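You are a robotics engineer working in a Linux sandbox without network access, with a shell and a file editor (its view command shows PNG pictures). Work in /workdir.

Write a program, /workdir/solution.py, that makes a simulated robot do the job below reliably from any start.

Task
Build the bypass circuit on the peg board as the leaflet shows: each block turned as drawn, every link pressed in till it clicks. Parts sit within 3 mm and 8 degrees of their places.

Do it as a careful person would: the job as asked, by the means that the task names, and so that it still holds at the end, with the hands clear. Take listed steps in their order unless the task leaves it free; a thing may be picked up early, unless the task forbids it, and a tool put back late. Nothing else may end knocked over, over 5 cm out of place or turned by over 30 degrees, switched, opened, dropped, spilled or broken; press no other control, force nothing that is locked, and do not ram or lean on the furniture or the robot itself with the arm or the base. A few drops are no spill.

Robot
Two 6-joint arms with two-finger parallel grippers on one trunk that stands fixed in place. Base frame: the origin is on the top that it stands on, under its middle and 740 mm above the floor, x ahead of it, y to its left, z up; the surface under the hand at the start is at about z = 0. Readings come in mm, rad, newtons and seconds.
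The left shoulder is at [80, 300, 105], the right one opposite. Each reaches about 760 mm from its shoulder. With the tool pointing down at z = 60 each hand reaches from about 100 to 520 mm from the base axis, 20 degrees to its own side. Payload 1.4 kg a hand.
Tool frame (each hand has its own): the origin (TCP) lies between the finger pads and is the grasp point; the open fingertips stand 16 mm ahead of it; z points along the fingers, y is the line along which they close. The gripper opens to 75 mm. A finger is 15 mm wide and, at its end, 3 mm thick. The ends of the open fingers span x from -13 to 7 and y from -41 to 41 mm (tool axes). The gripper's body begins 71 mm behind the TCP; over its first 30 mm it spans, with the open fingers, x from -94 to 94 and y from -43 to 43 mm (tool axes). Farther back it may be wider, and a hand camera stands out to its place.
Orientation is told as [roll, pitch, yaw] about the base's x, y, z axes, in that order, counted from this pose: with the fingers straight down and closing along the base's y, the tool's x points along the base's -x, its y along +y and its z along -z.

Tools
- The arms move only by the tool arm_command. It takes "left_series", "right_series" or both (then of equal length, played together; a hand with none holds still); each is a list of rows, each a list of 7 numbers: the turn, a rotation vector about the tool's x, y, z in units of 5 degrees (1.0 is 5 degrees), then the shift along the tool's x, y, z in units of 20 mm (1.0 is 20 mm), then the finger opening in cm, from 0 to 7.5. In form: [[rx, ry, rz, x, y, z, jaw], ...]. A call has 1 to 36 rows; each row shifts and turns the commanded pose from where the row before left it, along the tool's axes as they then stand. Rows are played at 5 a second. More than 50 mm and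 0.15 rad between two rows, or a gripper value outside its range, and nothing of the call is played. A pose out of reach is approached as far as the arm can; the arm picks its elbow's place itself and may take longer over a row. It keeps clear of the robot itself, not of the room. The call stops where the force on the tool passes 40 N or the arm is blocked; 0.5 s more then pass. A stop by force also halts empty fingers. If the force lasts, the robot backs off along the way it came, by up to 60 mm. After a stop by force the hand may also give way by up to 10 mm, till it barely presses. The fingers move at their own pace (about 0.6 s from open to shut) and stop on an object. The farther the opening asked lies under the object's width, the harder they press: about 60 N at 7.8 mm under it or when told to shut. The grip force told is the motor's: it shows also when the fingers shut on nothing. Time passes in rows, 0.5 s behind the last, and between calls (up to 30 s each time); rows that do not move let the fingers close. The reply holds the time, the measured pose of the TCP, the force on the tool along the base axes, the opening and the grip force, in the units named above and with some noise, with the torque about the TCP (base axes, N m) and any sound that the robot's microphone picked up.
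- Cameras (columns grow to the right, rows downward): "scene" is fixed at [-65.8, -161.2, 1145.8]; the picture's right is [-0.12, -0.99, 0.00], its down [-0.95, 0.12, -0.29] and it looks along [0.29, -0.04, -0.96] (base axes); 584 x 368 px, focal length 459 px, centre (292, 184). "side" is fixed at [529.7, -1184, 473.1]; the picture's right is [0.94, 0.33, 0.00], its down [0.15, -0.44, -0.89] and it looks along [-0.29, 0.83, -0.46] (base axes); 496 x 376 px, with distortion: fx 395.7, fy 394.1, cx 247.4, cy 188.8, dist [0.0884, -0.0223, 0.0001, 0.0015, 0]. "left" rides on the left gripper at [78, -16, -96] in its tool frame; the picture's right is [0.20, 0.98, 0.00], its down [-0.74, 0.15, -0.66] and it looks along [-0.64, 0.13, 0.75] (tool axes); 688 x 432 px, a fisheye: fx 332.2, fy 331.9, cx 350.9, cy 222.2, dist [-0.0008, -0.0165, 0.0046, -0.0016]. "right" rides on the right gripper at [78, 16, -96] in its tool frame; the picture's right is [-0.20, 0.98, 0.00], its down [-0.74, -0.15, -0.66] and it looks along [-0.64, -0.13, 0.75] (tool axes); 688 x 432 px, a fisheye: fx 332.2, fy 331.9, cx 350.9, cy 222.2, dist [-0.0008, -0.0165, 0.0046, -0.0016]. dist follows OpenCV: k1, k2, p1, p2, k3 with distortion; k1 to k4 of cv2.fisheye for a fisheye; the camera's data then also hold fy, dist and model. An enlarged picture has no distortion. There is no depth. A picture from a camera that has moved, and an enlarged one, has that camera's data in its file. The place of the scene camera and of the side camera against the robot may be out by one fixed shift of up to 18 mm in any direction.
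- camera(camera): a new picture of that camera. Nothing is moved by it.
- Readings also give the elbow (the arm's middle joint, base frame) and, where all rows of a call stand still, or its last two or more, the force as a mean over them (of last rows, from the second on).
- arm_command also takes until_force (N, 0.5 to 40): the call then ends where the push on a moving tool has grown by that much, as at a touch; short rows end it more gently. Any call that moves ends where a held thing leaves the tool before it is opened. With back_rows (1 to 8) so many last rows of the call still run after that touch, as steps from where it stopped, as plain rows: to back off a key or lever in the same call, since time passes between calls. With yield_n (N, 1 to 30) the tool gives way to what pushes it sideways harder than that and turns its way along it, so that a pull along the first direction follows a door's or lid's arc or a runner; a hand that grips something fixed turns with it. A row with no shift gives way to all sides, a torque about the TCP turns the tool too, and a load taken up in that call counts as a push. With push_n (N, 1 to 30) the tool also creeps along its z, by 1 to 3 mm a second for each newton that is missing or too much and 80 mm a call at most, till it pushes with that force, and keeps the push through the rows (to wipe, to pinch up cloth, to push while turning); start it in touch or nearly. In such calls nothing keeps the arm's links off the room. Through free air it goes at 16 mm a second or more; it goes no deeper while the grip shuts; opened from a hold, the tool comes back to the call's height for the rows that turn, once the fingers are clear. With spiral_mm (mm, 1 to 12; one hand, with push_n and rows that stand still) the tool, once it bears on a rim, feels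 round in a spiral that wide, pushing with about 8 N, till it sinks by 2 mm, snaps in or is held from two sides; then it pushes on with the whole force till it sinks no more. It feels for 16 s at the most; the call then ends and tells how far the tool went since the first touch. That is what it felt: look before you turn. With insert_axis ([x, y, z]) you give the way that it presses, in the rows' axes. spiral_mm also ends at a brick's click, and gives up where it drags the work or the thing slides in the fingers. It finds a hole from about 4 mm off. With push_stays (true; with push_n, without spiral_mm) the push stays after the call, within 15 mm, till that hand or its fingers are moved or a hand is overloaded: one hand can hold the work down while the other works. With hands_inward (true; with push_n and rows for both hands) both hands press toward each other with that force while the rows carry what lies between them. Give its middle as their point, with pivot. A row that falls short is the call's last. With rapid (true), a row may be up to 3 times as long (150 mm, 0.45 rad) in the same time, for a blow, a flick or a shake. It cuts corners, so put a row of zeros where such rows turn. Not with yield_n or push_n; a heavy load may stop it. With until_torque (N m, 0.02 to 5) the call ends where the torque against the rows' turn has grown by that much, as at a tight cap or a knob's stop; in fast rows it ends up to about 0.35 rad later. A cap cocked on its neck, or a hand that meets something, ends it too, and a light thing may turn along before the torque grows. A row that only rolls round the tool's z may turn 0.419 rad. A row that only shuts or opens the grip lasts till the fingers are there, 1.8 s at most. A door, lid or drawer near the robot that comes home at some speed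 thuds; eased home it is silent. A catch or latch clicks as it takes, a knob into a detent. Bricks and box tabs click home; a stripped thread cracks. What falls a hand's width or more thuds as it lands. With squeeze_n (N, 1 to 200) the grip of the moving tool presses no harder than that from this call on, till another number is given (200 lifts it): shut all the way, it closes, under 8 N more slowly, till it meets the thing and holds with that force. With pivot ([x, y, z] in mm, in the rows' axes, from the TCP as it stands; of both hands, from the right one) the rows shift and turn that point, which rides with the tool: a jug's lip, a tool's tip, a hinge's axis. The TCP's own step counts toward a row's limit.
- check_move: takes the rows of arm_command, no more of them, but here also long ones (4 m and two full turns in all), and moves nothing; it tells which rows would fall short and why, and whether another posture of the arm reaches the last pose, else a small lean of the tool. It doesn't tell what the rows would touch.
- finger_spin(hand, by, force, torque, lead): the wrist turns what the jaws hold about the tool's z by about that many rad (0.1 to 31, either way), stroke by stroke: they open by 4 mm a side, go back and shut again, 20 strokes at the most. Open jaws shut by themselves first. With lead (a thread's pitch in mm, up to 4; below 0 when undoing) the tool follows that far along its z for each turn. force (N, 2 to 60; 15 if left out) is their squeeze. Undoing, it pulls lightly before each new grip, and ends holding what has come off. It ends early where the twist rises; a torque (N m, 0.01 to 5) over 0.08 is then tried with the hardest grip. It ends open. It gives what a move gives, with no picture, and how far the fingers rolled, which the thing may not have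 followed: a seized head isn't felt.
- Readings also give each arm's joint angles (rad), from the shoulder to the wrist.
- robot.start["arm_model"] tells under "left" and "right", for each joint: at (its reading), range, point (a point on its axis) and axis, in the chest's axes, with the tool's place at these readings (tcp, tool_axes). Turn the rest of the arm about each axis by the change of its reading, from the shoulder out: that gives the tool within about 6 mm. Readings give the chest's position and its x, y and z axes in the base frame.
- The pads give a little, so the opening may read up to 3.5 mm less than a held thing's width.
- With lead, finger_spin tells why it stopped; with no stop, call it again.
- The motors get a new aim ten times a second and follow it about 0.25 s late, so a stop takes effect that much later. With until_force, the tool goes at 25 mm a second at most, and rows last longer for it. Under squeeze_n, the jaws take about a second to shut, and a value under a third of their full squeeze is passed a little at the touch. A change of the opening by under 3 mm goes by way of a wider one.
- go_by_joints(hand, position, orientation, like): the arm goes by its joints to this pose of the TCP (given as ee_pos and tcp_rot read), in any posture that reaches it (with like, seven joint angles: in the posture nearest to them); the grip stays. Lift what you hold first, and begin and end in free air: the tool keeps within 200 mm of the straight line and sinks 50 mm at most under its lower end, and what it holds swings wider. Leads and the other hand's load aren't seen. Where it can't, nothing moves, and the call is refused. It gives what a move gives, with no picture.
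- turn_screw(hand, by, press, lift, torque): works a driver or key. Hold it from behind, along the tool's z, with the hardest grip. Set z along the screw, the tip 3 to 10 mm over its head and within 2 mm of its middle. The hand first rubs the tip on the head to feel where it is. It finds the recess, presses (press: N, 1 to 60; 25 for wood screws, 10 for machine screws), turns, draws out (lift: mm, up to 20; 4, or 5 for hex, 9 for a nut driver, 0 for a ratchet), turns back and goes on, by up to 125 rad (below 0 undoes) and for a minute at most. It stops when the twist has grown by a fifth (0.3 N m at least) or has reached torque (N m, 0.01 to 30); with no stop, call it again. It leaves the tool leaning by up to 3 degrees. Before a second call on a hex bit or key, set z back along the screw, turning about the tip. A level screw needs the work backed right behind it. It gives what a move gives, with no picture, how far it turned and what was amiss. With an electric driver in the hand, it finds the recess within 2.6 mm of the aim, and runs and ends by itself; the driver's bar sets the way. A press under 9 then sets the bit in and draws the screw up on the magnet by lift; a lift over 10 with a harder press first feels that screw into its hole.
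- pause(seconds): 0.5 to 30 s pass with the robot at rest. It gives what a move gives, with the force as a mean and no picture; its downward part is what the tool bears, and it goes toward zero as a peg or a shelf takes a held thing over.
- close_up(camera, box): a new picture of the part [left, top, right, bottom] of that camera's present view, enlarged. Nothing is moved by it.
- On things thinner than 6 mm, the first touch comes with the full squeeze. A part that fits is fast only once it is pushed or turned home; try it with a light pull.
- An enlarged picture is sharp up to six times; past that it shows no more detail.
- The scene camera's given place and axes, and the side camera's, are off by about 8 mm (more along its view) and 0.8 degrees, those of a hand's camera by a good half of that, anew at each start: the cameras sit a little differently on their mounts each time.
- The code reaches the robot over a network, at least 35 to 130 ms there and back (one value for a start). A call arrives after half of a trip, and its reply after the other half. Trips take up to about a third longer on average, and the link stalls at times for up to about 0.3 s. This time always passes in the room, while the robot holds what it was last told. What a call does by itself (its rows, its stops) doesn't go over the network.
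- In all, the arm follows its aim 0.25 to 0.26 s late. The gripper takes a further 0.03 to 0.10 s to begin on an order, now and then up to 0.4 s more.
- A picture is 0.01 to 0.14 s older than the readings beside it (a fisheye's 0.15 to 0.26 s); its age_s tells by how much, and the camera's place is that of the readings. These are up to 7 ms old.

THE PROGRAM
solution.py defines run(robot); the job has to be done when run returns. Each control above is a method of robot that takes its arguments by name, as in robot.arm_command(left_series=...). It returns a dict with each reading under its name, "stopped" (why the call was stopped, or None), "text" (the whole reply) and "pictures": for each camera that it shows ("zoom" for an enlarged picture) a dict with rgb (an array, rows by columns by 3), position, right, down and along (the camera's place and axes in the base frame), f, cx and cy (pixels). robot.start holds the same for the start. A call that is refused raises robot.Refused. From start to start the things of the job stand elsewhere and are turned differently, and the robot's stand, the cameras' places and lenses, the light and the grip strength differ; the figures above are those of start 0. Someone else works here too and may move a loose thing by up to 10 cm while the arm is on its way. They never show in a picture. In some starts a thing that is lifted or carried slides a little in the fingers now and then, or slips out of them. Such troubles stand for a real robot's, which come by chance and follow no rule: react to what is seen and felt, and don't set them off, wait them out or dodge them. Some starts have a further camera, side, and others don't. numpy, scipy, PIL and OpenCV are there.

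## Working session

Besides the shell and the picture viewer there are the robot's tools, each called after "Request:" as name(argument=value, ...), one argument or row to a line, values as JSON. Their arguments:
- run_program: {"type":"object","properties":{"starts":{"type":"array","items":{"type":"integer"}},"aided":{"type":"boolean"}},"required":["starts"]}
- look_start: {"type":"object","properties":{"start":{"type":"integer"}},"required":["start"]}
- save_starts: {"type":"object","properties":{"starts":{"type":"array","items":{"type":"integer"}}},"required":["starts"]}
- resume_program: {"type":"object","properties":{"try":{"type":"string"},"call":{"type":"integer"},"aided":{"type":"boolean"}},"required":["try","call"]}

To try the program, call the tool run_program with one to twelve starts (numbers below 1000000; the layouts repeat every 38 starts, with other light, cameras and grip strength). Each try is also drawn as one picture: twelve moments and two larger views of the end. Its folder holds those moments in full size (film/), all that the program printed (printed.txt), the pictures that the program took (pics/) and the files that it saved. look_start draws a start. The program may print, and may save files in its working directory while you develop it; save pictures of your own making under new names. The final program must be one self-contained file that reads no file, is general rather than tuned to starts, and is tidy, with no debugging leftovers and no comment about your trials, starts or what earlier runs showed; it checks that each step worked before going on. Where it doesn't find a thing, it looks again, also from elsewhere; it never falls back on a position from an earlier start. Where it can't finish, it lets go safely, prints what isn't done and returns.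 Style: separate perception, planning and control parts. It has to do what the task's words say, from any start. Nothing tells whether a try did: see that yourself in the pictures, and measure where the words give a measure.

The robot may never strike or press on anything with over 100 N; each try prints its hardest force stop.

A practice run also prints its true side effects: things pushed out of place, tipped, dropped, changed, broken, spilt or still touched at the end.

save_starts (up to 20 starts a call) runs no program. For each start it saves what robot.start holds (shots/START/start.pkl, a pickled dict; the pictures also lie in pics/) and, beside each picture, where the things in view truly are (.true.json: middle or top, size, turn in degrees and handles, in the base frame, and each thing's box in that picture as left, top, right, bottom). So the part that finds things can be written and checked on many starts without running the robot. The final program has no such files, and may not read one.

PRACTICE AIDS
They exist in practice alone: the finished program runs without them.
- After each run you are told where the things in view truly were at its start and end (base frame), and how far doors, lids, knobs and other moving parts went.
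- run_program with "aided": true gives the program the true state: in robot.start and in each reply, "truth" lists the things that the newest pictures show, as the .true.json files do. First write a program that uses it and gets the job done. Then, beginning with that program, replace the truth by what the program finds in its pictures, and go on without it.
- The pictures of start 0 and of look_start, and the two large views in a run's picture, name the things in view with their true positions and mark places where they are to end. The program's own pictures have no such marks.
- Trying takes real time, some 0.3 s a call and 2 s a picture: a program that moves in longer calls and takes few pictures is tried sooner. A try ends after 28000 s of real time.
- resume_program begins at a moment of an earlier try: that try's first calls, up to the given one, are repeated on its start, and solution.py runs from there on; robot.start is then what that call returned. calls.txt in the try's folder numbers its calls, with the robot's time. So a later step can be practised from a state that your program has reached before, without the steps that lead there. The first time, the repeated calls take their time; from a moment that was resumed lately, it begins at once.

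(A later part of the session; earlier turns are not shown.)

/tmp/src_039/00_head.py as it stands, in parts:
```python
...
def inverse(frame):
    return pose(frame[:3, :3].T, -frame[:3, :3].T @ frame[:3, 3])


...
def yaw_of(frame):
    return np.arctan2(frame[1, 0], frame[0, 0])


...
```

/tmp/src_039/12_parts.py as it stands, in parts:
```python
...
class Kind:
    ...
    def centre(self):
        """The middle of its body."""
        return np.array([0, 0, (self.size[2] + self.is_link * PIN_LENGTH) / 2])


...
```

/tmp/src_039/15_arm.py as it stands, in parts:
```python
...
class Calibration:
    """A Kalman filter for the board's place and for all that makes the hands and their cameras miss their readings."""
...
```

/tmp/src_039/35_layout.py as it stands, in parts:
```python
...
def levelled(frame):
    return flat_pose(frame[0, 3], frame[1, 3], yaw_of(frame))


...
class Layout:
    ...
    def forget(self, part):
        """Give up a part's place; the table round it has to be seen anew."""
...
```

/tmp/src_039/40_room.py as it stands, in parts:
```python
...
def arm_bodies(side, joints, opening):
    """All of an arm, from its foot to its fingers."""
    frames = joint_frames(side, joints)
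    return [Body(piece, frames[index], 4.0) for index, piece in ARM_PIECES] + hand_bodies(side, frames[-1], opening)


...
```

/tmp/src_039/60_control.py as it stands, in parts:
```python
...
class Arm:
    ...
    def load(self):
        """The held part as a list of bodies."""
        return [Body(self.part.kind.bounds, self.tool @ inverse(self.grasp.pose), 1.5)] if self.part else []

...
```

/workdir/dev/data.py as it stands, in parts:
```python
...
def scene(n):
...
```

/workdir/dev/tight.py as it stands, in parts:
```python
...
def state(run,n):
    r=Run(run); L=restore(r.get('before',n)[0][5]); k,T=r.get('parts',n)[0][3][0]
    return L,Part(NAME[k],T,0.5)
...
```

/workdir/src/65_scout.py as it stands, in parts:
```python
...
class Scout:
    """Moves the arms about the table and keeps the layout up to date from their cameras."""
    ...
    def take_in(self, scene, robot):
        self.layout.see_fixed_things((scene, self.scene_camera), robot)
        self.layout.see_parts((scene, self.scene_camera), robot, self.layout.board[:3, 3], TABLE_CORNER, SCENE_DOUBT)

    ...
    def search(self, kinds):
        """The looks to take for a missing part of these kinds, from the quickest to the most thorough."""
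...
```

```bash
cd /workdir/dev; export OMP_NUM_THREADS=1; grep -n "hints" ../solution.py; sed -n 1,60p scenes.py
```

```text
1108:        """The parts in some top views, and hints of more: clear patches of a part's colour that don't fit its shape.
1112:        fits, hints = [(part.kind, self.discounted(part.kind, self.track(part))) for part in known], []
1124:                    hints.append(Part(kind, fit.pose, score=min(strength, 0.7) * fit.support))
1128:        for part in sorted(candidates + hints, key=lambda part: -part.score):
1131:        return [part for part in found if part in candidates], [part for part in found if part in hints]
1252:        self.hints = []           # what the scene camera could not quite make out as parts, the likeliest first
1375:        found, hints = finder.find(tops, self.missing(), in_view)
1377:            self.hints = hints
2313:            for hint in [hint for hint in self.layout.hints if hint.kind in kinds][:most]:
2314:                self.layout.hints.remove(hint)
# scene detection against truth; also writes /tmp/lay{n}.pkl
from rl import *
big=pickle.load(open('/tmp/big2.pkl','rb'))
for n in map(int,sys.argv[1:]):
    t0=time.time(); p=scene(n); cam,B,Rk,Lf,off=big[n]; X=inverse(levelled(off)); cam=X@cam; T=truth(n); B=X@levelled(B)
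    C=Calibration(); C.state[:3]=B[0,3],B[1,3],yaw_of(B); L=Layout(C); v=(p,cam)
    arms=[b for s in (1,-1) for b in arm_bodies(s,np.array([2.3*s,.1,1.6,1.44,0,0]),75)]
    L.see_fixed_things(v,arms); t1=time.time(); seen=L.see_parts(v,arms,*WORKSPACE,3.); bad=[]; red=0; t2=time.time()
    top=TopView(v,*WORKSPACE,16.,arms+L.furniture())
    for q in seen:
        k=q.kind; c=q.centre; m=[t for t in T if t['name']==k.name and np.hypot(*(c[:2]-t['centre'][:2]))<12]
        if m:
            t=m[0]; T.remove(t); dy=wrap(yaw_of(q.pose)-t['yaw']*DEG-np.pi*(k is TEE),k.period)/DEG
            ta='up' if t['tilt']<30 else 'lie' if t['tilt']<150 else 'down'
            if abs(dy)>6 or ta!=att(q.pose): bad.append(ps(q)+f' YAW{dy:.0f} {ta}')
        elif k is RED_LINK: red+=1
        else: bad.append(ps(q))
    print(n,'%.0f+%.0fs'%(t1-t0,t2-t1),L.rack is not None,L.leaflet is not None,len(L.clutter),'red',red,'BAD',*bad,'MISS',*[(t['name'][:3],t['centre'][:2],round(float(top.share_shown(np.array(t['centre']),25)),2)) for t in T],flush=True)
    pickle.dump(dict(state=C.state,cov=C.covariance,rack=L.rack,leaflet=L.leaflet,clutter=[b.solid.corners for b in L.clutter],loose=[(q.kind.name,q.pose,3.,q.score) for q in seen],filled=[],cell_doubts=L.cell_doubts),open(f'/tmp/lay{n}.pkl','wb'))
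```

```bash
cd /workdir/dev; export OMP_NUM_THREADS=1; cat > smoke_search.py <<'EOF'
from rl import *
import types
big=pickle.load(open('/tmp/big2.pkl','rb'))
for n in (11,33):
    p=scene(n); cam,B,Rk,Lf,off=big[n]; X=inverse(levelled(off)); cam=X@cam; B=X@levelled(B)
    C=Calibration(); C.state[:3]=B[0,3],B[1,3],yaw_of(B); v=(p,cam)
    arms=[b for s in (1,-1) for b in arm_bodies(s,np.array([2.3*s,.1,1.6,1.44,0,0]),75)]
    S=Scout(types.SimpleNamespace(arms={},calibration=C)); S.scene_camera=cam
    S.take_in(p,arms); L=S.layout
    log=[]
    S.pictures_of=lambda point,most,*a: (log.append(('look',np.round(point[:2]).tolist())) or iter(()))
    S.survey=lambda: log.append('survey')
    lost=[q for q in L.loose if q.kind.is_link][0]; L.forget(lost)
    print(n,'hints',len(L.hints),'lost',lost.kind.name,lost.centre.round())
    t0=time.time(); k=0
    for act in S.search({q.kind for q in L.loose if q.kind.is_link}|{lost.kind}):
        act(); k+=1
    print(k,'actions %.1fs'%(time.time()-t0), log[:14], log.count('survey'))
EOF
python3 smoke_search.py
```

```text
11 hints 7 lost long link [ 496. -516.   12.]
117 actions 1.6s [('look', [558.0, -454.0]), ('look', [543.0, -93.0]), ('look', [440.0, -510.0]), ('look', [540.0, -550.0]), 'survey', ('look', [285.0, -133.0]), ('look', [553.0, -338.0]), ('look', [548.0, -228.0]), ('look', [188.0, -322.0]), ('look', [554.0, -185.0]), ('look', [480.0, -450.0]), ('look', [440.0, -590.0]), ('look', [400.0, -310.0]), ('look', [640.0, -550.0])] 4Traceback (most recent call last):
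  File "/workdir/dev/smoke_search.py", line 5, in <module>
    p=scene(n); cam,B,Rk,Lf,off=big[n]; X=inverse(levelled(off)); cam=X@cam; B=X@levelled(B)
  File "/workdir/dev/data.py", line 16, in scene
    t=pickle.load(open(glob.glob(f'/workdir/runs/00[567]_start{n}/tiles.pkl')[0],'rb')); c=t[0]; k=int(np.ceil(c['position'][2]/c['f']/1.1))
                       ~~~~~~~~~~~~~~~~~~~~~~~~~~~~~~~~~~~~~~~~~~~~~~~~~~~~~~^^^
IndexError: list index out of range
```

```bash
cd /workdir; cp solution.py /tmp/solution_v3.py; rm -rf /tmp/src_v3; cp -r src /tmp/src_v3; md5sum solution.py
```

```text
a2fd6f7c641c65ea573cc81bbc2dabf0  solution.py
```

Request:
run_program(
  starts=[775,776,778,779,780,781,782,783,784,785,786,787],
  aided=false,
)

```text
start 775: the program ran to its end; ended at 1569 s after 921 calls; force stops 0; side effects: none; picture: runs/042_start775/film.png
truly, at the start (base frame, mm): inlet block middle [196.0, 80.0, 9.0], turned -124.0 degrees; outlet block middle [470.0, 287.0, 9.0], turned 37.0 degrees; tee block middle [93.0, 59.0, 9.0], turned 26.0 degrees; tee block middle [191.0, 156.0, 9.0], turned 179.0 degrees; coil block middle [211.0, 231.0, 9.0], turned 47.0 degrees; sensor block middle [351.0, 469.0, 9.0], turned 68.0 degrees; elbow block middle [250.0, 423.0, 9.0], turned -138.0 degrees; elbow block middle [287.0, 302.0, 9.0], turned 139.0 degrees; elbow block middle [585.0, 363.0, 9.0], turned 30.0 degrees; elbow block middle [169.0, 371.0, 9.0], turned 54.0 degrees; short link middle [469.0, -214.0, 6.0], turned 89.0 degrees; short link middle [132.0, -86.0, 9.0], turned 4.0 degrees; short link middle [452.0, -338.0, 9.0], turned 167.0 degrees; short link middle [195.0, -63.0, 9.0], turned 167.0 degrees; short link middle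 [282.0, -104.0, 9.0], turned 155.0 degrees; short link middle [395.0, -100.0, 9.0], turned -44.0 degrees
truly, at the end (base frame, mm): inlet block middle [360.0, 140.0, 21.0], turned -90.0 degrees; outlet block middle [360.0, 20.0, 21.0], turned -90.0 degrees; tee block middle [360.0, -40.0, 21.0], turned -90.0 degrees; tee block middle [360.0, 80.0, 21.0], turned -90.0 degrees; coil block middle [432.0, 20.0, 21.0], turned -90.0 degrees; sensor block middle [288.0, 20.0, 21.0], turned -90.0 degrees; elbow block middle [288.0, -40.0, 21.0], turned 0.0 degrees; elbow block middle [432.0, 80.0, 21.0], turned -179.0 degrees; elbow block middle [432.0, -40.0, 21.0], turned 90.0 degrees; elbow block middle [288.0, 80.0, 21.0], turned -90.0 degrees; short link middle [432.0, -10.0, 32.0], turned -90.0 degrees; short link middle [360.0, 110.0, 32.0], turned -89.0 degrees; short link middle [288.0, 50.0, 32.0], turned -90.0 degrees; short link middle [432.0, 50.0, 32.0], turned 90.0 degrees; short link middle [288.0, -10.0, 32.0], turned 90.0 degrees; short link middle [360.0, -10.0, 32.0], turned -90.0 degrees
Trouble: the right hand didn't get the long link.
The circuit is built.

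start 776: the program ran to its end; ended at 1347 s after 884 calls; force stops 0; side effects: none; picture: runs/042_start776/film.png
truly, at the start (base frame, mm): inlet block middle [288.0, -44.0, 9.0], turned 162.0 degrees; outlet block middle [431.0, 98.0, 9.0], turned 18.0 degrees; tee block middle [279.0, 83.0, 9.0], turned 54.0 degrees; tee block middle [150.0, -211.0, 9.0], turned 142.0 degrees; coil block middle [191.0, -32.0, 9.0], turned -159.0 degrees; sensor block middle [500.0, -103.0, 9.0], turned -163.0 degrees; elbow block middle [111.0, -31.0, 9.0], turned 85.0 degrees; elbow block middle [107.0, 156.0, 9.0], turned -31.0 degrees; elbow block middle [535.0, 38.0, 9.0], turned -116.0 degrees; elbow block middle [266.0, 248.0, 9.0], turned 177.0 degrees; short link middle [578.0, -550.0, 9.0], turned 40.0 degrees; short link middle [418.0, -636.0, 9.0], turned 17.0 degrees; short link middle [238.0, -338.0, 11.0], turned -177.0 degrees; short link middle [511.0, -394.0, 9.0], turned -129.0 degrees; short link middle [306.0, -673.0, 9.0], turned 117.0 degrees; short link middle [138.0, -518.0, 9.0], turned 179.0 degrees
truly, at the end (base frame, mm): inlet block middle [360.0, -160.0, 21.0], turned -90.0 degrees; outlet block middle [360.0, -280.0, 21.0], turned -90.0 degrees; tee block middle [360.0, -220.0, 21.0], turned -90.0 degrees; tee block middle [360.0, -340.0, 21.0], turned -89.0 degrees; coil block middle [432.0, -280.0, 21.0], turned 90.0 degrees; sensor block middle [288.0, -280.0, 21.0], turned -90.0 degrees; elbow block middle [432.0, -220.0, 21.0], turned -180.0 degrees; elbow block middle [288.0, -340.0, 21.0], turned 0.0 degrees; elbow block middle [288.0, -220.0, 21.0], turned -90.0 degrees; elbow block middle [432.0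, -340.0, 21.0], turned 90.0 degrees; short link middle [432.0, -310.0, 32.0], turned -90.0 degrees; short link middle [432.0, -250.0, 32.0], turned -90.0 degrees; short link middle [288.0, -250.0, 32.0], turned -90.0 degrees; short link middle [288.0, -310.0, 32.0], turned -90.0 degrees; short link middle [360.0, -310.0, 32.0], turned 90.0 degrees; short link middle [360.0, -190.0, 32.0], turned -90.0 degrees
The circuit is built.

start 778: the program ran to its end; ended at 1347 s after 860 calls; force stops 0; side effects: none; picture: runs/042_start778/film.png
truly, at the start (base frame, mm): inlet block middle [463.0, 109.0, 9.0], turned 81.0 degrees; outlet block middle [186.0, -143.0, 9.0], turned -97.0 degrees; tee block middle [187.0, -1.0, 9.0], turned 115.0 degrees; tee block middle [443.0, 37.0, 9.0], turned 82.0 degrees; coil block middle [231.0, 213.0, 9.0], turned 23.0 degrees; sensor block middle [435.0, -47.0, 9.0], turned -88.0 degrees; elbow block middle [342.0, 131.0, 9.0], turned 117.0 degrees; elbow block middle [532.0, -12.0, 9.0], turned 73.0 degrees; elbow block middle [264.0, -15.0, 9.0], turned 81.0 degrees; elbow block middle [336.0, 0.0, 9.0], turned 149.0 degrees; short link middle [213.0, -225.0, 9.0], turned -14.0 degrees; short link middle [117.0, -592.0, 9.0], turned 81.0 degrees; short link middle [442.0, -636.0, 9.0], turned -9.0 degrees; short link middle [489.0, -350.0, 9.0], turned 79.0 degrees; short link middle [193.0, -402.0, 9.0], turned -145.0 degrees; short link middle [324.0, -395.0, 9.0], turned 98.0 degrees
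truly, at the end (base frame, mm): inlet block middle [360.0, -160.0, 21.0], turned -90.0 degrees; outlet block middle [360.0, -280.0, 21.0], turned -90.0 degrees; tee block middle [360.0, -340.0, 21.0], turned -90.0 degrees; tee block middle [360.0, -220.0, 21.0], turned -90.0 degrees; coil block middle [432.0, -280.0, 21.0], turned -90.0 degrees; sensor block middle [288.0, -280.0, 21.0], turned -90.0 degrees; elbow block middle [288.0, -220.0, 21.0], turned -90.0 degrees; elbow block middle [432.0, -220.0, 21.0], turned -180.0 degrees; elbow block middle [288.0, -340.0, 21.0], turned 0.0 degrees; elbow block middle [432.0, -340.0, 21.0], turned 90.0 degrees; short link middle [360.0, -190.0, 32.0], turned 90.0 degrees; short link middle [432.0, -250.0, 32.0], turned -90.0 degrees; short link middle [360.0, -310.0, 32.0], turned -90.0 degrees; short link middle [288.0, -250.0, 32.0], turned 90.0 degrees; short link middle [288.0, -310.0, 32.0], turned 90.0 degrees; short link middle [432.0, -310.0, 32.0], turned 90.0 degrees
Trouble: the right hand didn't get the tee block.
Trouble: the tee block isn't where it was.
The circuit is built.

start 779: the program ran to its end; ended at 1398 s after 891 calls; force stops 0; side effects: none; picture: runs/042_start779/film.png
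truly, at the start (base frame, mm): inlet block middle [110.0, 174.0, 9.0], turned 39.0 degrees; outlet block middle [333.0, 309.0, 9.0], turned 117.0 degrees; tee block middle [144.0, 295.0, 9.0], turned 109.0 degrees; tee block middle [303.0, 148.0, 9.0], turned -149.0 degrees; coil block middle [379.0, 231.0, 9.0], turned -114.0 degrees; sensor block middle [491.0, 217.0, 9.0], turned 101.0 degrees; elbow block middle [358.0, 410.0, 9.0], turned 117.0 degrees; elbow block middle [445.0, 141.0, 9.0], turned 143.0 degrees; elbow block middle [199.0, -49.0, 9.0], turned 36.0 degrees; elbow block middle [196.0, 148.0, 9.0], turned -117.0 degrees; short link middle [476.0, -216.0, 9.0], turned 144.0 degrees; short link middle [165.0, -324.0, 9.0], turned -1.0 degrees; short link middle [379.0, -502.0, 9.0], turned -4.0 degrees; short link middle [503.0, -295.0, 9.0], turned -86.0 degrees; short link middle [227.0, -388.0, 14.0], turned 33.0 degrees; short link middle [207.0, -128.0, 9.0], turned 178.0 degrees
truly, at the end (base frame, mm): inlet block middle [360.0, 40.0, 21.0], turned -90.0 degrees; outlet block middle [360.0, -80.0, 21.0], turned -90.0 degrees; tee block middle [360.0, -20.0, 21.0], turned -91.0 degrees; tee block middle [360.0, -140.0, 21.0], turned -91.0 degrees; coil block middle [432.0, -80.0, 21.0], turned -90.0 degrees; sensor block middle [288.0, -80.0, 21.0], turned -90.0 degrees; elbow block middle [288.0, -140.0, 21.0], turned 0.0 degrees; elbow block middle [432.0, -20.0, 21.0], turned -180.0 degrees; elbow block middle [432.0, -140.0, 21.0], turned 89.0 degrees; elbow block middle [288.0, -20.0, 21.0], turned -90.0 degrees; short link middle [432.0, -50.0, 32.0], turned -90.0 degrees; short link middle [432.0, -110.0, 32.0], turned -90.0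 degrees; short link middle [360.0, 10.0, 32.0], turned 90.0 degrees; short link middle [288.0, -110.0, 32.0], turned -89.0 degrees; short link middle [360.0, -110.0, 32.0], turned 90.0 degrees; short link middle [288.0, -50.0, 32.0], turned -90.0 degrees
The circuit is built.

start 780: the program ran to its end; ended at 1539 s after 876 calls; force stops 0; side effects: none; picture: runs/042_start780/film.png
truly, at the start (base frame, mm): inlet block middle [281.0, 180.0, 9.0], turned -65.0 degrees; outlet block middle [134.0, -63.0, 9.0], turned 95.0 degrees; tee block middle [481.0, 173.0, 9.0], turned 159.0 degrees; tee block middle [200.0, -129.0, 9.0], turned -8.0 degrees; coil block middle [287.0, 56.0, 9.0], turned 50.0 degrees; sensor block middle [558.0, 120.0, 9.0], turned -90.0 degrees; elbow block middle [209.0, -12.0, 9.0], turned 154.0 degrees; elbow block middle [410.0, 188.0, 9.0], turned -163.0 degrees; elbow block middle [280.0, 275.0, 9.0], turned 177.0 degrees; elbow block middle [476.0, 43.0, 9.0], turned 105.0 degrees; short link middle [433.0, -562.0, 9.0], turned -18.0 degrees; short link middle [176.0, -384.0, 9.0], turned 8.0 degrees; short link middle [241.0, -292.0, 9.0], turned 105.0 degrees; short link middle [512.0, -441.0, 9.0], turned -137.0 degrees; short link middle [149.0, -304.0, 9.0], turned -109.0 degrees; short link middle [156.0, -498.0, 9.0], turned 69.0 degrees
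truly, at the end (base frame, mm): inlet block middle [360.0, -60.0, 21.0], turned -90.0 degrees; outlet block middle [360.0, -180.0, 21.0], turned -90.0 degrees; tee block middle [360.0, -120.0, 21.0], turned -90.0 degrees; tee block middle [360.0, -240.0, 21.0], turned -90.0 degrees; coil block middle [432.0, -180.0, 21.0], turned 89.0 degrees; sensor block middle [288.0, -180.0, 21.0], turned -90.0 degrees; elbow block middle [432.0, -240.0, 21.0], turned 90.0 degrees; elbow block middle [288.0, -240.0, 21.0], turned 0.0 degrees; elbow block middle [288.0, -120.0, 21.0], turned -90.0 degrees; elbow block middle [432.0, -120.0, 21.0], turned -180.0 degrees; short link middle [360.0, -210.0, 32.0], turned 90.0 degrees; short link middle [288.0, -150.0, 32.0], turned 90.0 degrees; short link middle [432.0, -150.0, 32.0], turned 90.0 degrees; short link middle [288.0, -210.0, 32.0], turned 90.0 degrees; short link middle [432.0, -210.0, 32.0], turned 91.0 degrees; short link middle [360.0, -90.0, 32.0], turned -90.0 degrees
Trouble: the left hand didn't get the long link.
Trouble: the left hand didn't get the long link.
Trouble: the left hand didn't get the long link.
Trouble: the left hand didn't get the long link.
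The circuit is built.

start 781: the program ran to its end; ended at 1332 s after 857 calls; force stops 0; side effects: none; picture: runs/042_start781/film.png
truly, at the start (base frame, mm): inlet block middle [504.0, 278.0, 9.0], turned -145.0 degrees; outlet block middle [148.0, 352.0, 9.0], turned -136.0 degrees; tee block middle [174.0, 190.0, 9.0], turned -151.0 degrees; tee block middle [504.0, 207.0, 9.0], turned -19.0 degrees; coil block middle [321.0, 455.0, 9.0], turned 26.0 degrees; sensor block middle [469.0, 509.0, 9.0], turned 95.0 degrees; elbow block middle [259.0, 233.0, 9.0], turned -33.0 degrees; elbow block middle [394.0, 311.0, 9.0], turned -79.0 degrees; elbow block middle [299.0, 347.0, 9.0], turned 166.0 degrees; elbow block middle [452.0, 402.0, 9.0], turned 138.0 degrees; short link middle [364.0, -105.0, 11.0], turned -117.0 degrees; short link middle [138.0, -46.0, 9.0], turned -67.0 degrees; short link middle [574.0, -291.0, 9.0], turned 143.0 degrees; short link middle [296.0, -354.0, 9.0], turned -112.0 degrees; short link middle [493.0, -89.0, 9.0], turned 46.0 degrees; short link middle [185.0, -107.0, 9.0], turned 128.0 degrees
truly, at the end (base frame, mm): inlet block middle [360.0, 140.0, 21.0], turned -90.0 degrees; outlet block middle [360.0, 20.0, 21.0], turned -90.0 degrees; tee block middle [360.0, -40.0, 21.0], turned -90.0 degrees; tee block middle [360.0, 80.0, 21.0], turned -90.0 degrees; coil block middle [432.0, 20.0, 21.0], turned -90.0 degrees; sensor block middle [288.0, 20.0, 21.0], turned 90.0 degrees; elbow block middle [432.0, 80.0, 21.0], turned -179.0 degrees; elbow block middle [288.0, 80.0, 21.0], turned -90.0 degrees; elbow block middle [432.0, -40.0, 21.0], turned 90.0 degrees; elbow block middle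 [288.0, -40.0, 21.0], turned 0.0 degrees; short link middle [288.0, -10.0, 32.0], turned -90.0 degrees; short link middle [432.0, -10.0, 32.0], turned -90.0 degrees; short link middle [360.0, 110.0, 32.0], turned -90.0 degrees; short link middle [432.0, 50.0, 32.0], turned -90.0 degrees; short link middle [288.0, 50.0, 32.0], turned 90.0 degrees; short link middle [360.0, -10.0, 32.0], turned 90.0 degrees
The circuit is built.

start 782: the program ran to its end; ended at 1662 s after 1016 calls; force stops 0; side effects: none; picture: runs/042_start782/film.png
truly, at the start (base frame, mm): inlet block middle [392.0, 326.0, 9.0], turned 62.0 degrees; outlet block middle [420.0, 254.0, 9.0], turned 50.0 degrees; tee block middle [228.0, 409.0, 9.0], turned 144.0 degrees; tee block middle [497.0, 292.0, 9.0], turned -6.0 degrees; coil block middle [143.0, 430.0, 9.0], turned 42.0 degrees; sensor block middle [155.0, 225.0, 9.0], turned -66.0 degrees; elbow block middle [120.0, 107.0, 9.0], turned 61.0 degrees; elbow block middle [287.0, 271.0, 9.0], turned 177.0 degrees; elbow block middle [421.0, 417.0, 9.0], turned 5.0 degrees; elbow block middle [505.0, 418.0, 9.0], turned 51.0 degrees; short link middle [131.0, -119.0, 9.0], turned -1.0 degrees; short link middle [114.0, -171.0, 9.0], turned -97.0 degrees; short link middle [376.0, -395.0, 9.0], turned -134.0 degrees; short link middle [499.0, -324.0, 9.0], turned 97.0 degrees; short link middle [150.0, -16.0, 9.0], turned -146.0 degrees; short link middle [176.0, -164.0, 9.0], turned 55.0 degrees
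truly, at the end (base frame, mm): inlet block middle [360.0, 140.0, 21.0], turned -90.0 degrees; outlet block middle [360.0, 20.0, 21.0], turned -90.0 degrees; tee block middle [360.0, -40.0, 21.0], turned -90.0 degrees; tee block middle [360.0, 80.0, 21.0], turned -90.0 degrees; coil block middle [432.0, 20.0, 21.0], turned 90.0 degrees; sensor block middle [288.0, 20.0, 21.0], turned -90.0 degrees; elbow block middle [288.0, -40.0, 21.0], turned 0.0 degrees; elbow block middle [432.0, 80.0, 21.0], turned 180.0 degrees; elbow block middle [288.0, 80.0, 21.0], turned -89.0 degrees; elbow block middle [432.0, -40.0, 21.0], turned 90.0 degrees; short link middle [288.0, 50.0, 32.0], turned -90.0 degrees; short link middle [432.0, -10.0, 32.0], turned -90.0 degrees; short link middle [360.0, -10.0, 32.0], turned -90.0 degrees; short link middle [288.0, -10.0, 32.0], turned -90.0 degrees; short link middle [360.0, 110.0, 32.0], turned -90.0 degrees; short link middle [432.0, 50.0, 32.0], turned 90.0 degrees
Trouble: the right hand didn't get the short link.
Trouble: the short link isn't where it was.
Trouble: the long link at (36, 30) on the board didn't go in.
Trouble: the long link at (-36, 30) on the board didn't go in.
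The circuit is built.

start 783: the program ran to its end; ended at 1521 s after 930 calls; force stops 0; side effects: none; picture: runs/042_start783/film.png
truly, at the start (base frame, mm): inlet block middle [444.0, -43.0, 9.0], turned -166.0 degrees; outlet block middle [182.0, 83.0, 9.0], turned -25.0 degrees; tee block middle [345.0, -36.0, 9.0], turned 93.0 degrees; tee block middle [433.0, 88.0, 9.0], turned -119.0 degrees; coil block middle [236.0, -106.0, 9.0], turned 88.0 degrees; sensor block middle [216.0, 158.0, 9.0], turned 70.0 degrees; elbow block middle [421.0, 22.0, 9.0], turned -178.0 degrees; elbow block middle [518.0, 118.0, 9.0], turned 131.0 degrees; elbow block middle [563.0, 26.0, 9.0], turned -151.0 degrees; elbow block middle [306.0, 150.0, 9.0], turned 1.0 degrees; short link middle [202.0, -268.0, 9.0], turned -147.0 degrees; short link middle [510.0, -511.0, 9.0], turned 101.0 degrees; short link middle [54.0, -474.0, 9.0], turned 57.0 degrees; short link middle [346.0, -684.0, 9.0], turned -78.0 degrees; short link middle [148.0, -406.0, 9.0], turned 95.0 degrees; short link middle [401.0, -658.0, 9.0], turned -132.0 degrees
truly, at the end (base frame, mm): inlet block middle [360.0, -160.0, 21.0], turned -90.0 degrees; outlet block middle [360.0, -280.0, 21.0], turned -90.0 degrees; tee block middle [360.0, -340.0, 21.0], turned -90.0 degrees; tee block middle [360.0, -220.0, 21.0], turned -90.0 degrees; coil block middle [432.0, -280.0, 21.0], turned 90.0 degrees; sensor block middle [288.0, -280.0, 21.0], turned 90.0 degrees; elbow block middle [432.0, -340.0, 21.0], turned 91.0 degrees; elbow block middle [288.0, -340.0, 21.0], turned 0.0 degrees; elbow block middle [432.0, -220.0, 21.0], turned -180.0 degrees; elbow block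 middle [288.0, -220.0, 21.0], turned -91.0 degrees; short link middle [360.0, -190.0, 32.0], turned -90.0 degrees; short link middle [432.0, -250.0, 32.0], turned -90.0 degrees; short link middle [360.0, -310.0, 32.0], turned -90.0 degrees; short link middle [288.0, -250.0, 32.0], turned 90.0 degrees; short link middle [288.0, -310.0, 32.0], turned 91.0 degrees; short link middle [432.0, -310.0, 32.0], turned -90.0 degrees
Trouble: the tee block slipped in the right hand.
Trouble: the long link slipped in the right hand.
Trouble: the long link isn't where it was.
The circuit is built.

start 784: the program ran to its end; ended at 1160 s after 756 calls; force stops 0; side effects: none; picture: runs/042_start784/film.png
truly, at the start (base frame, mm): inlet block middle [411.0, 697.0, 9.0], turned -78.0 degrees; outlet block middle [373.0, 622.0, 9.0], turned -46.0 degrees; tee block middle [205.0, 337.0, 9.0], turned -90.0 degrees; tee block middle [488.0, 431.0, 9.0], turned -58.0 degrees; coil block middle [220.0, 404.0, 9.0], turned -157.0 degrees; sensor block middle [487.0, 532.0, 9.0], turned -104.0 degrees; elbow block middle [108.0, 552.0, 9.0], turned -90.0 degrees; elbow block middle [361.0, 446.0, 9.0], turned 56.0 degrees; elbow block middle [203.0, 490.0, 9.0], turned 57.0 degrees; elbow block middle [302.0, 606.0, 9.0], turned 7.0 degrees; short link middle [122.0, -78.0, 9.0], turned -1.0 degrees; short link middle [177.0, -140.0, 9.0], turned 167.0 degrees; short link middle [146.0, 196.0, 9.0], turned -128.0 degrees; short link middle [355.0, 86.0, 11.0], turned -95.0 degrees; short link middle [460.0, 79.0, 9.0], turned -2.0 degrees; short link middle [505.0, 186.0, 9.0], turned 113.0 degrees
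truly, at the end (base frame, mm): inlet block middle [360.0, 340.0, 21.0], turned -91.0 degrees; outlet block middle [360.0, 220.0, 21.0], turned -90.0 degrees; tee block middle [360.0, 280.0, 21.0], turned -90.0 degrees; tee block middle [360.0, 160.0, 21.0], turned -90.0 degrees; coil block middle [432.0, 220.0, 21.0], turned 90.0 degrees; sensor block middle [288.0, 220.0, 21.0], turned 91.0 degrees; elbow block middle [432.0, 280.0, 21.0], turned -180.0 degrees; elbow block middle [288.0, 280.0, 21.0], turned -90.0 degrees; elbow block middle [288.0, 160.0, 21.0], turned 0.0 degrees; elbow block middle [432.0, 160.0, 21.0], turned 90.0 degrees; short link middle [288.0, 250.0, 32.0], turned -90.0 degrees; short link middle [360.0, 190.0, 32.0], turned -90.0 degrees; short link middle [360.0, 310.0, 32.0], turned -90.0 degrees; short link middle [288.0, 190.0, 32.0], turned -91.0 degrees; short link middle [432.0, 250.0, 32.0], turned -90.0 degrees; short link middle [432.0, 190.0, 32.0], turned 90.0 degrees
Trouble: the elbow block slipped in the left hand.
The circuit is built.

start 785: the program ran to its end; ended at 1830 s after 1037 calls; force stops 0; side effects: none; picture: runs/042_start785/film.png
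truly, at the start (base frame, mm): inlet block middle [147.0, 9.0, 9.0], turned -122.0 degrees; outlet block middle [306.0, -9.0, 9.0], turned 114.0 degrees; tee block middle [397.0, 77.0, 9.0], turned -53.0 degrees; tee block middle [151.0, -186.0, 9.0], turned -158.0 degrees; coil block middle [559.0, 97.0, 9.0], turned -60.0 degrees; sensor block middle [485.0, -2.0, 9.0], turned -165.0 degrees; elbow block middle [255.0, 114.0, 9.0], turned 145.0 degrees; elbow block middle [432.0, 206.0, 9.0], turned -119.0 degrees; elbow block middle [209.0, 192.0, 9.0], turned -92.0 degrees; elbow block middle [418.0, -26.0, 9.0], turned 111.0 degrees; short link middle [549.0, -448.0, 9.0], turned -150.0 degrees; short link middle [252.0, -701.0, 9.0], turned 139.0 degrees; short link middle [503.0, -489.0, 9.0], turned -95.0 degrees; short link middle [379.0, -418.0, 9.0], turned -147.0 degrees; short link middle [216.0, -322.0, 9.0], turned -142.0 degrees; short link middle [118.0, -522.0, 9.0], turned 55.0 degrees
truly, at the end (base frame, mm): inlet block middle [360.0, -160.0, 21.0], turned -90.0 degrees; outlet block middle [360.0, -280.0, 21.0], turned -90.0 degrees; tee block middle [360.0, -340.0, 21.0], turned -90.0 degrees; tee block middle [360.0, -220.0, 21.0], turned -91.0 degrees; coil block middle [432.0, -280.0, 21.0], turned -90.0 degrees; sensor block middle [288.0, -280.0, 21.0], turned -90.0 degrees; elbow block middle [432.0, -340.0, 21.0], turned 90.0 degrees; elbow block middle [288.0, -220.0, 21.0], turned -90.0 degrees; elbow block middle [432.0, -220.0, 21.0], turned -180.0 degrees; elbow block middle [288.0, -340.0, 21.0], turned 0.0 degrees; short link middle [432.0, -310.0, 32.0], turned 90.0 degrees; short link middle [432.0, -250.0, 32.0],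 turned -90.0 degrees; short link middle [288.0, -310.0, 32.0], turned 91.0 degrees; short link middle [360.0, -310.0, 32.0], turned 90.0 degrees; short link middle [360.0, -190.0, 32.0], turned -89.0 degrees; short link middle [288.0, -250.0, 32.0], turned -90.0 degrees
The circuit is built.

start 786: the program ran to its end; ended at 1565 s after 919 calls; force stops 0; side effects: none; picture: runs/042_start786/film.png
truly, at the start (base frame, mm): inlet block middle [66.0, 585.0, 9.0], turned -144.0 degrees; outlet block middle [350.0, 500.0, 9.0], turned -141.0 degrees; tee block middle [196.0, 330.0, 9.0], turned -130.0 degrees; tee block middle [280.0, 458.0, 9.0], turned -89.0 degrees; coil block middle [226.0, 574.0, 9.0], turned 14.0 degrees; sensor block middle [433.0, 513.0, 9.0], turned 87.0 degrees; elbow block middle [375.0, 607.0, 9.0], turned -106.0 degrees; elbow block middle [106.0, 505.0, 9.0], turned 141.0 degrees; elbow block middle [195.0, 253.0, 9.0], turned 48.0 degrees; elbow block middle [148.0, 412.0, 9.0], turned -11.0 degrees; short link middle [233.0, 186.0, 9.0], turned -138.0 degrees; short link middle [347.0, 90.0, 9.0], turned 23.0 degrees; short link middle [318.0, -133.0, 9.0], turned -157.0 degrees; short link middle [93.0, -77.0, 9.0], turned -76.0 degrees; short link middle [245.0, -174.0, 9.0], turned 103.0 degrees; short link middle [492.0, -144.0, 9.0], turned -29.0 degrees
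truly, at the end (base frame, mm): inlet block middle [360.0, 340.0, 21.0], turned -90.0 degrees; outlet block middle [360.0, 220.0, 21.0], turned -90.0 degrees; tee block middle [360.0, 160.0, 21.0], turned -90.0 degrees; tee block middle [360.0, 280.0, 21.0], turned -90.0 degrees; coil block middle [432.0, 220.0, 21.0], turned -90.0 degrees; sensor block middle [288.0, 220.0, 21.0], turned 90.0 degrees; elbow block middle [432.0, 280.0, 21.0], turned 180.0 degrees; elbow block middle [288.0, 280.0, 21.0], turned -90.0 degrees; elbow block middle [288.0, 160.0, 21.0], turned 0.0 degrees; elbow block middle [432.0, 160.0, 21.0], turned 90.0 degrees; short link middle [288.0, 190.0, 32.0], turned -90.0 degrees; short link middle [288.0, 250.0, 32.0], turned 90.0 degrees; short link middle [432.0, 250.0, 32.0], turned -90.0 degrees; short link middle [360.0, 190.0, 32.0], turned -89.0 degrees; short link middle [432.0, 190.0, 32.0], turned 91.0 degrees; short link middle [360.0, 310.0, 32.0], turned 90.0 degrees
The tee block at (0, 30) on the board doesn't sit right.
The circuit is built.

start 787: the program ran to its end; ended at 2942 s after 2062 calls; force stops 0; side effects: none; picture: runs/042_start787/film.png
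truly, at the start (base frame, mm): inlet block middle [463.0, 371.0, 9.0], turned 75.0 degrees; outlet block middle [439.0, 515.0, 9.0], turned 41.0 degrees; tee block middle [271.0, 365.0, 9.0], turned 101.0 degrees; tee block middle [354.0, 356.0, 9.0], turned 176.0 degrees; coil block middle [58.0, 447.0, 9.0], turned 105.0 degrees; sensor block middle [204.0, 407.0, 9.0], turned -28.0 degrees; elbow block middle [248.0, 476.0, 9.0], turned 83.0 degrees; elbow block middle [205.0, 297.0, 9.0], turned -75.0 degrees; elbow block middle [138.0, 158.0, 9.0], turned 69.0 degrees; elbow block middle [423.0, 594.0, 9.0], turned -92.0 degrees; short link middle [212.0, 36.0, 9.0], turned 153.0 degrees; short link middle [301.0, -6.0, 9.0], turned -152.0 degrees; short link middle [207.0, 186.0, 9.0], turned -164.0 degrees; short link middle [73.0, 109.0, 9.0], turned 159.0 degrees; short link middle [152.0, 75.0, 9.0], turned 177.0 degrees; short link middle [478.0, -237.0, 9.0], turned 40.0 degrees
truly, at the end (base frame, mm): inlet block middle [448.0, 318.0, 9.0], turned -1.0 degrees; outlet block middle [384.0, 130.0, 25.0], turned -90.0 degrees; tee block middle [288.0, 322.0, 9.0], turned 178.0 degrees; tee block middle [367.0, 184.0, 27.0], turned -90.0 degrees; coil block middle [58.0, 447.0, 9.0], turned 105.0 degrees; sensor block middle [204.0, 407.0, 9.0], turned -28.0 degrees; elbow block middle [248.0, 476.0, 9.0], turned 83.0 degrees; elbow block middle [205.0, 297.0, 9.0], turned -75.0 degrees; elbow block middle [138.0, 158.0, 9.0], turned 69.0 degrees; elbow block middle [423.0, 594.0, 9.0], turned -92.0 degrees; short link middle [215.0, 40.0, 6.0], turned 165.0 degrees; short link middle [301.0, -6.0, 9.0], turned -152.0 degrees; short link middle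 [207.0, 186.0, 9.0], turned -164.0 degrees; short link middle [73.0, 109.0, 9.0], turned 159.0 degrees; short link middle [152.0, 75.0, 9.0], turned 177.0 degrees; short link middle [478.0, -237.0, 9.0], turned 40.0 degrees
Trouble: the inlet block at (0, 90) on the board didn't go in.
Trouble: the outlet block isn't where it was.
Trouble: the tee block at (0, 30) on the board didn't go in.
Trouble: the tee block at (0, 30) on the board didn't go in.
Trouble: the tee block at (0, 30) on the board didn't go in.
Trouble: the inlet block at (0, 90) on the board didn't go in.
Trouble: the tee block at (0, 30) on the board didn't go in.
Trouble: the tee block at (0, 30) on the board didn't go in.
Trouble: the inlet block at (0, 90) on the board didn't go in.
Trouble: the tee block at (0, 30) on the board didn't go in.
Trouble: the inlet block at (0, 90) on the board didn't go in.
Trouble: the left hand met something on its way.
Trouble: the tee block at (0, 30) on the board didn't go in.
Trouble: the inlet block at (0, 90) on the board didn't go in.
Trouble: the tee block at (0, 30) on the board didn't go in.
Trouble: the tee block at (0, 30) on the board didn't go in.
Trouble: the inlet block at (0, 90) on the board didn't go in.
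Trouble: the tee block at (0, 30) on the board didn't go in.
Trouble: the tee block at (0, 30) on the board didn't go in.
Trouble: the tee block at (0, 30) on the board didn't go in.
Trouble: the tee block at (0, 30) on the board didn't go in.
Not done: inlet block at (0, 90) on the board; tee block at (0, 30) on the board; tee block at (0, -90) on the board; elbow block at (72, 30) on the board; coil block at (72, -30) on the board; elbow block at (72, -90) on the board; elbow block at (-72, 30) on the board; sensor block at (-72, -30) on the board; elbow block at (-72, -90) on the board; long link at (36, 30) on the board; long link at (36, -90) on the board; long link at (-36, 30) on the board; long link at (-36, -90) on the board; short link at (0, 60) on the board; short link at (0, -60) on the board; short link at (72, 0) on the board; short link at (72, -60) on the board; short link at (-72, 0) on the board; short link at (-72, -60) on the board.
```

```bash
cd /workdir; ls runs/042_start787 | head; ls runs/042_start787/pics | head -40; ls runs/042_start787/pics | wc -l; head -c 1500 runs/042_start787/calls.txt; ls -d runs/*start27
```

```text
calls.txt
film
film.png
pics
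printed.txt
solution.py
000_left.json
000_left.png
000_right.json
000_right.png
000_scene.json
000_scene.png
000_side.json
000_side.png
002_left.json
002_left.png
007_right.json
007_right.png
011_scene.json
011_scene.png
012_zoom.json
012_zoom.png
013_zoom.json
013_zoom.png
014_zoom.json
014_zoom.png
015_zoom.json
015_zoom.png
016_zoom.json
016_zoom.png
017_zoom.json
017_zoom.png
018_zoom.json
018_zoom.png
019_zoom.json
019_zoom.png
020_zoom.json
020_zoom.png
028_right.json
028_right.png
033_right.json
033_right.png
037_right.json
037_right.png
040_right.json
040_right.png
856
1 1.1 s pause
2 1.1 s camera
3 6.8 s arm_command
4 10.3 s arm_command
5 11.4 s pause
6 11.5 s camera
7 17.1 s arm_command
8 20.7 s arm_command
9 20.7 s camera
10 20.8 s close_up
11 20.9 s close_up
12 21.0 s close_up
13 21.1 s close_up
14 21.2 s close_up
15 21.2 s close_up
16 21.3 s close_up
17 21.4 s close_up
18 21.5 s close_up
19 32.5 s arm_command
20 38.1 s arm_command
21 43.0 s arm_command
22 44.0 s pause
23 44.1 s camera
24 51.2 s arm_command
25 52.7 s arm_command
26 53.8 s pause
27 53.9 s camera
28 59.9 s arm_command
29 61.0 s pause
30 61.0 s camera
31 63.4 s arm_command
32 64.5 s pause
33 64.5 s camera
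34 69.3 s arm_command
35 70.4 s pause
36 70.4 s camera
37 76.1 s arm_command
38 81.9 s arm_command
39 87.5 s arm_command
40 89.1 s arm_command
41 95.0 s arm_command
42 100.4 s arm_command
43 101.4 s arm_command
44 102.4 s pause
45 102.5 s camera
46 104.8 s arm_command
47 105.8 s pause
48 105.9 s camera
49 112.2 s arm_command
50 116.4 s arm_command
51 117.5 s pause
52 117.5 s camera
53 119.8 s arm_command
54 120.8 s pause
55 120.9 s camera
56 127.2 s arm_command
57 129.9 s arm_command
58 130.9 s pause
59 131.0 s camera
60 137.3 s arm_command
61 140.7 s arm_command
62 141.8 s pause
63 141.9 s camera
64 147.8 s arm_command
65 148.8 s pause
66 148.9 s camera
67 151.7 s arm_command
68 152.8 s pause
69 152.9 s camera
70 188.0 s arm_command
71 189.1 s pause
72 189.2 s camera
73 192.2 s arm_command
74 193.3 s pause
75 193.4 s camera
76 197.1 s arm_command
77 198.5 s arm_command
7runs/031_start27
```

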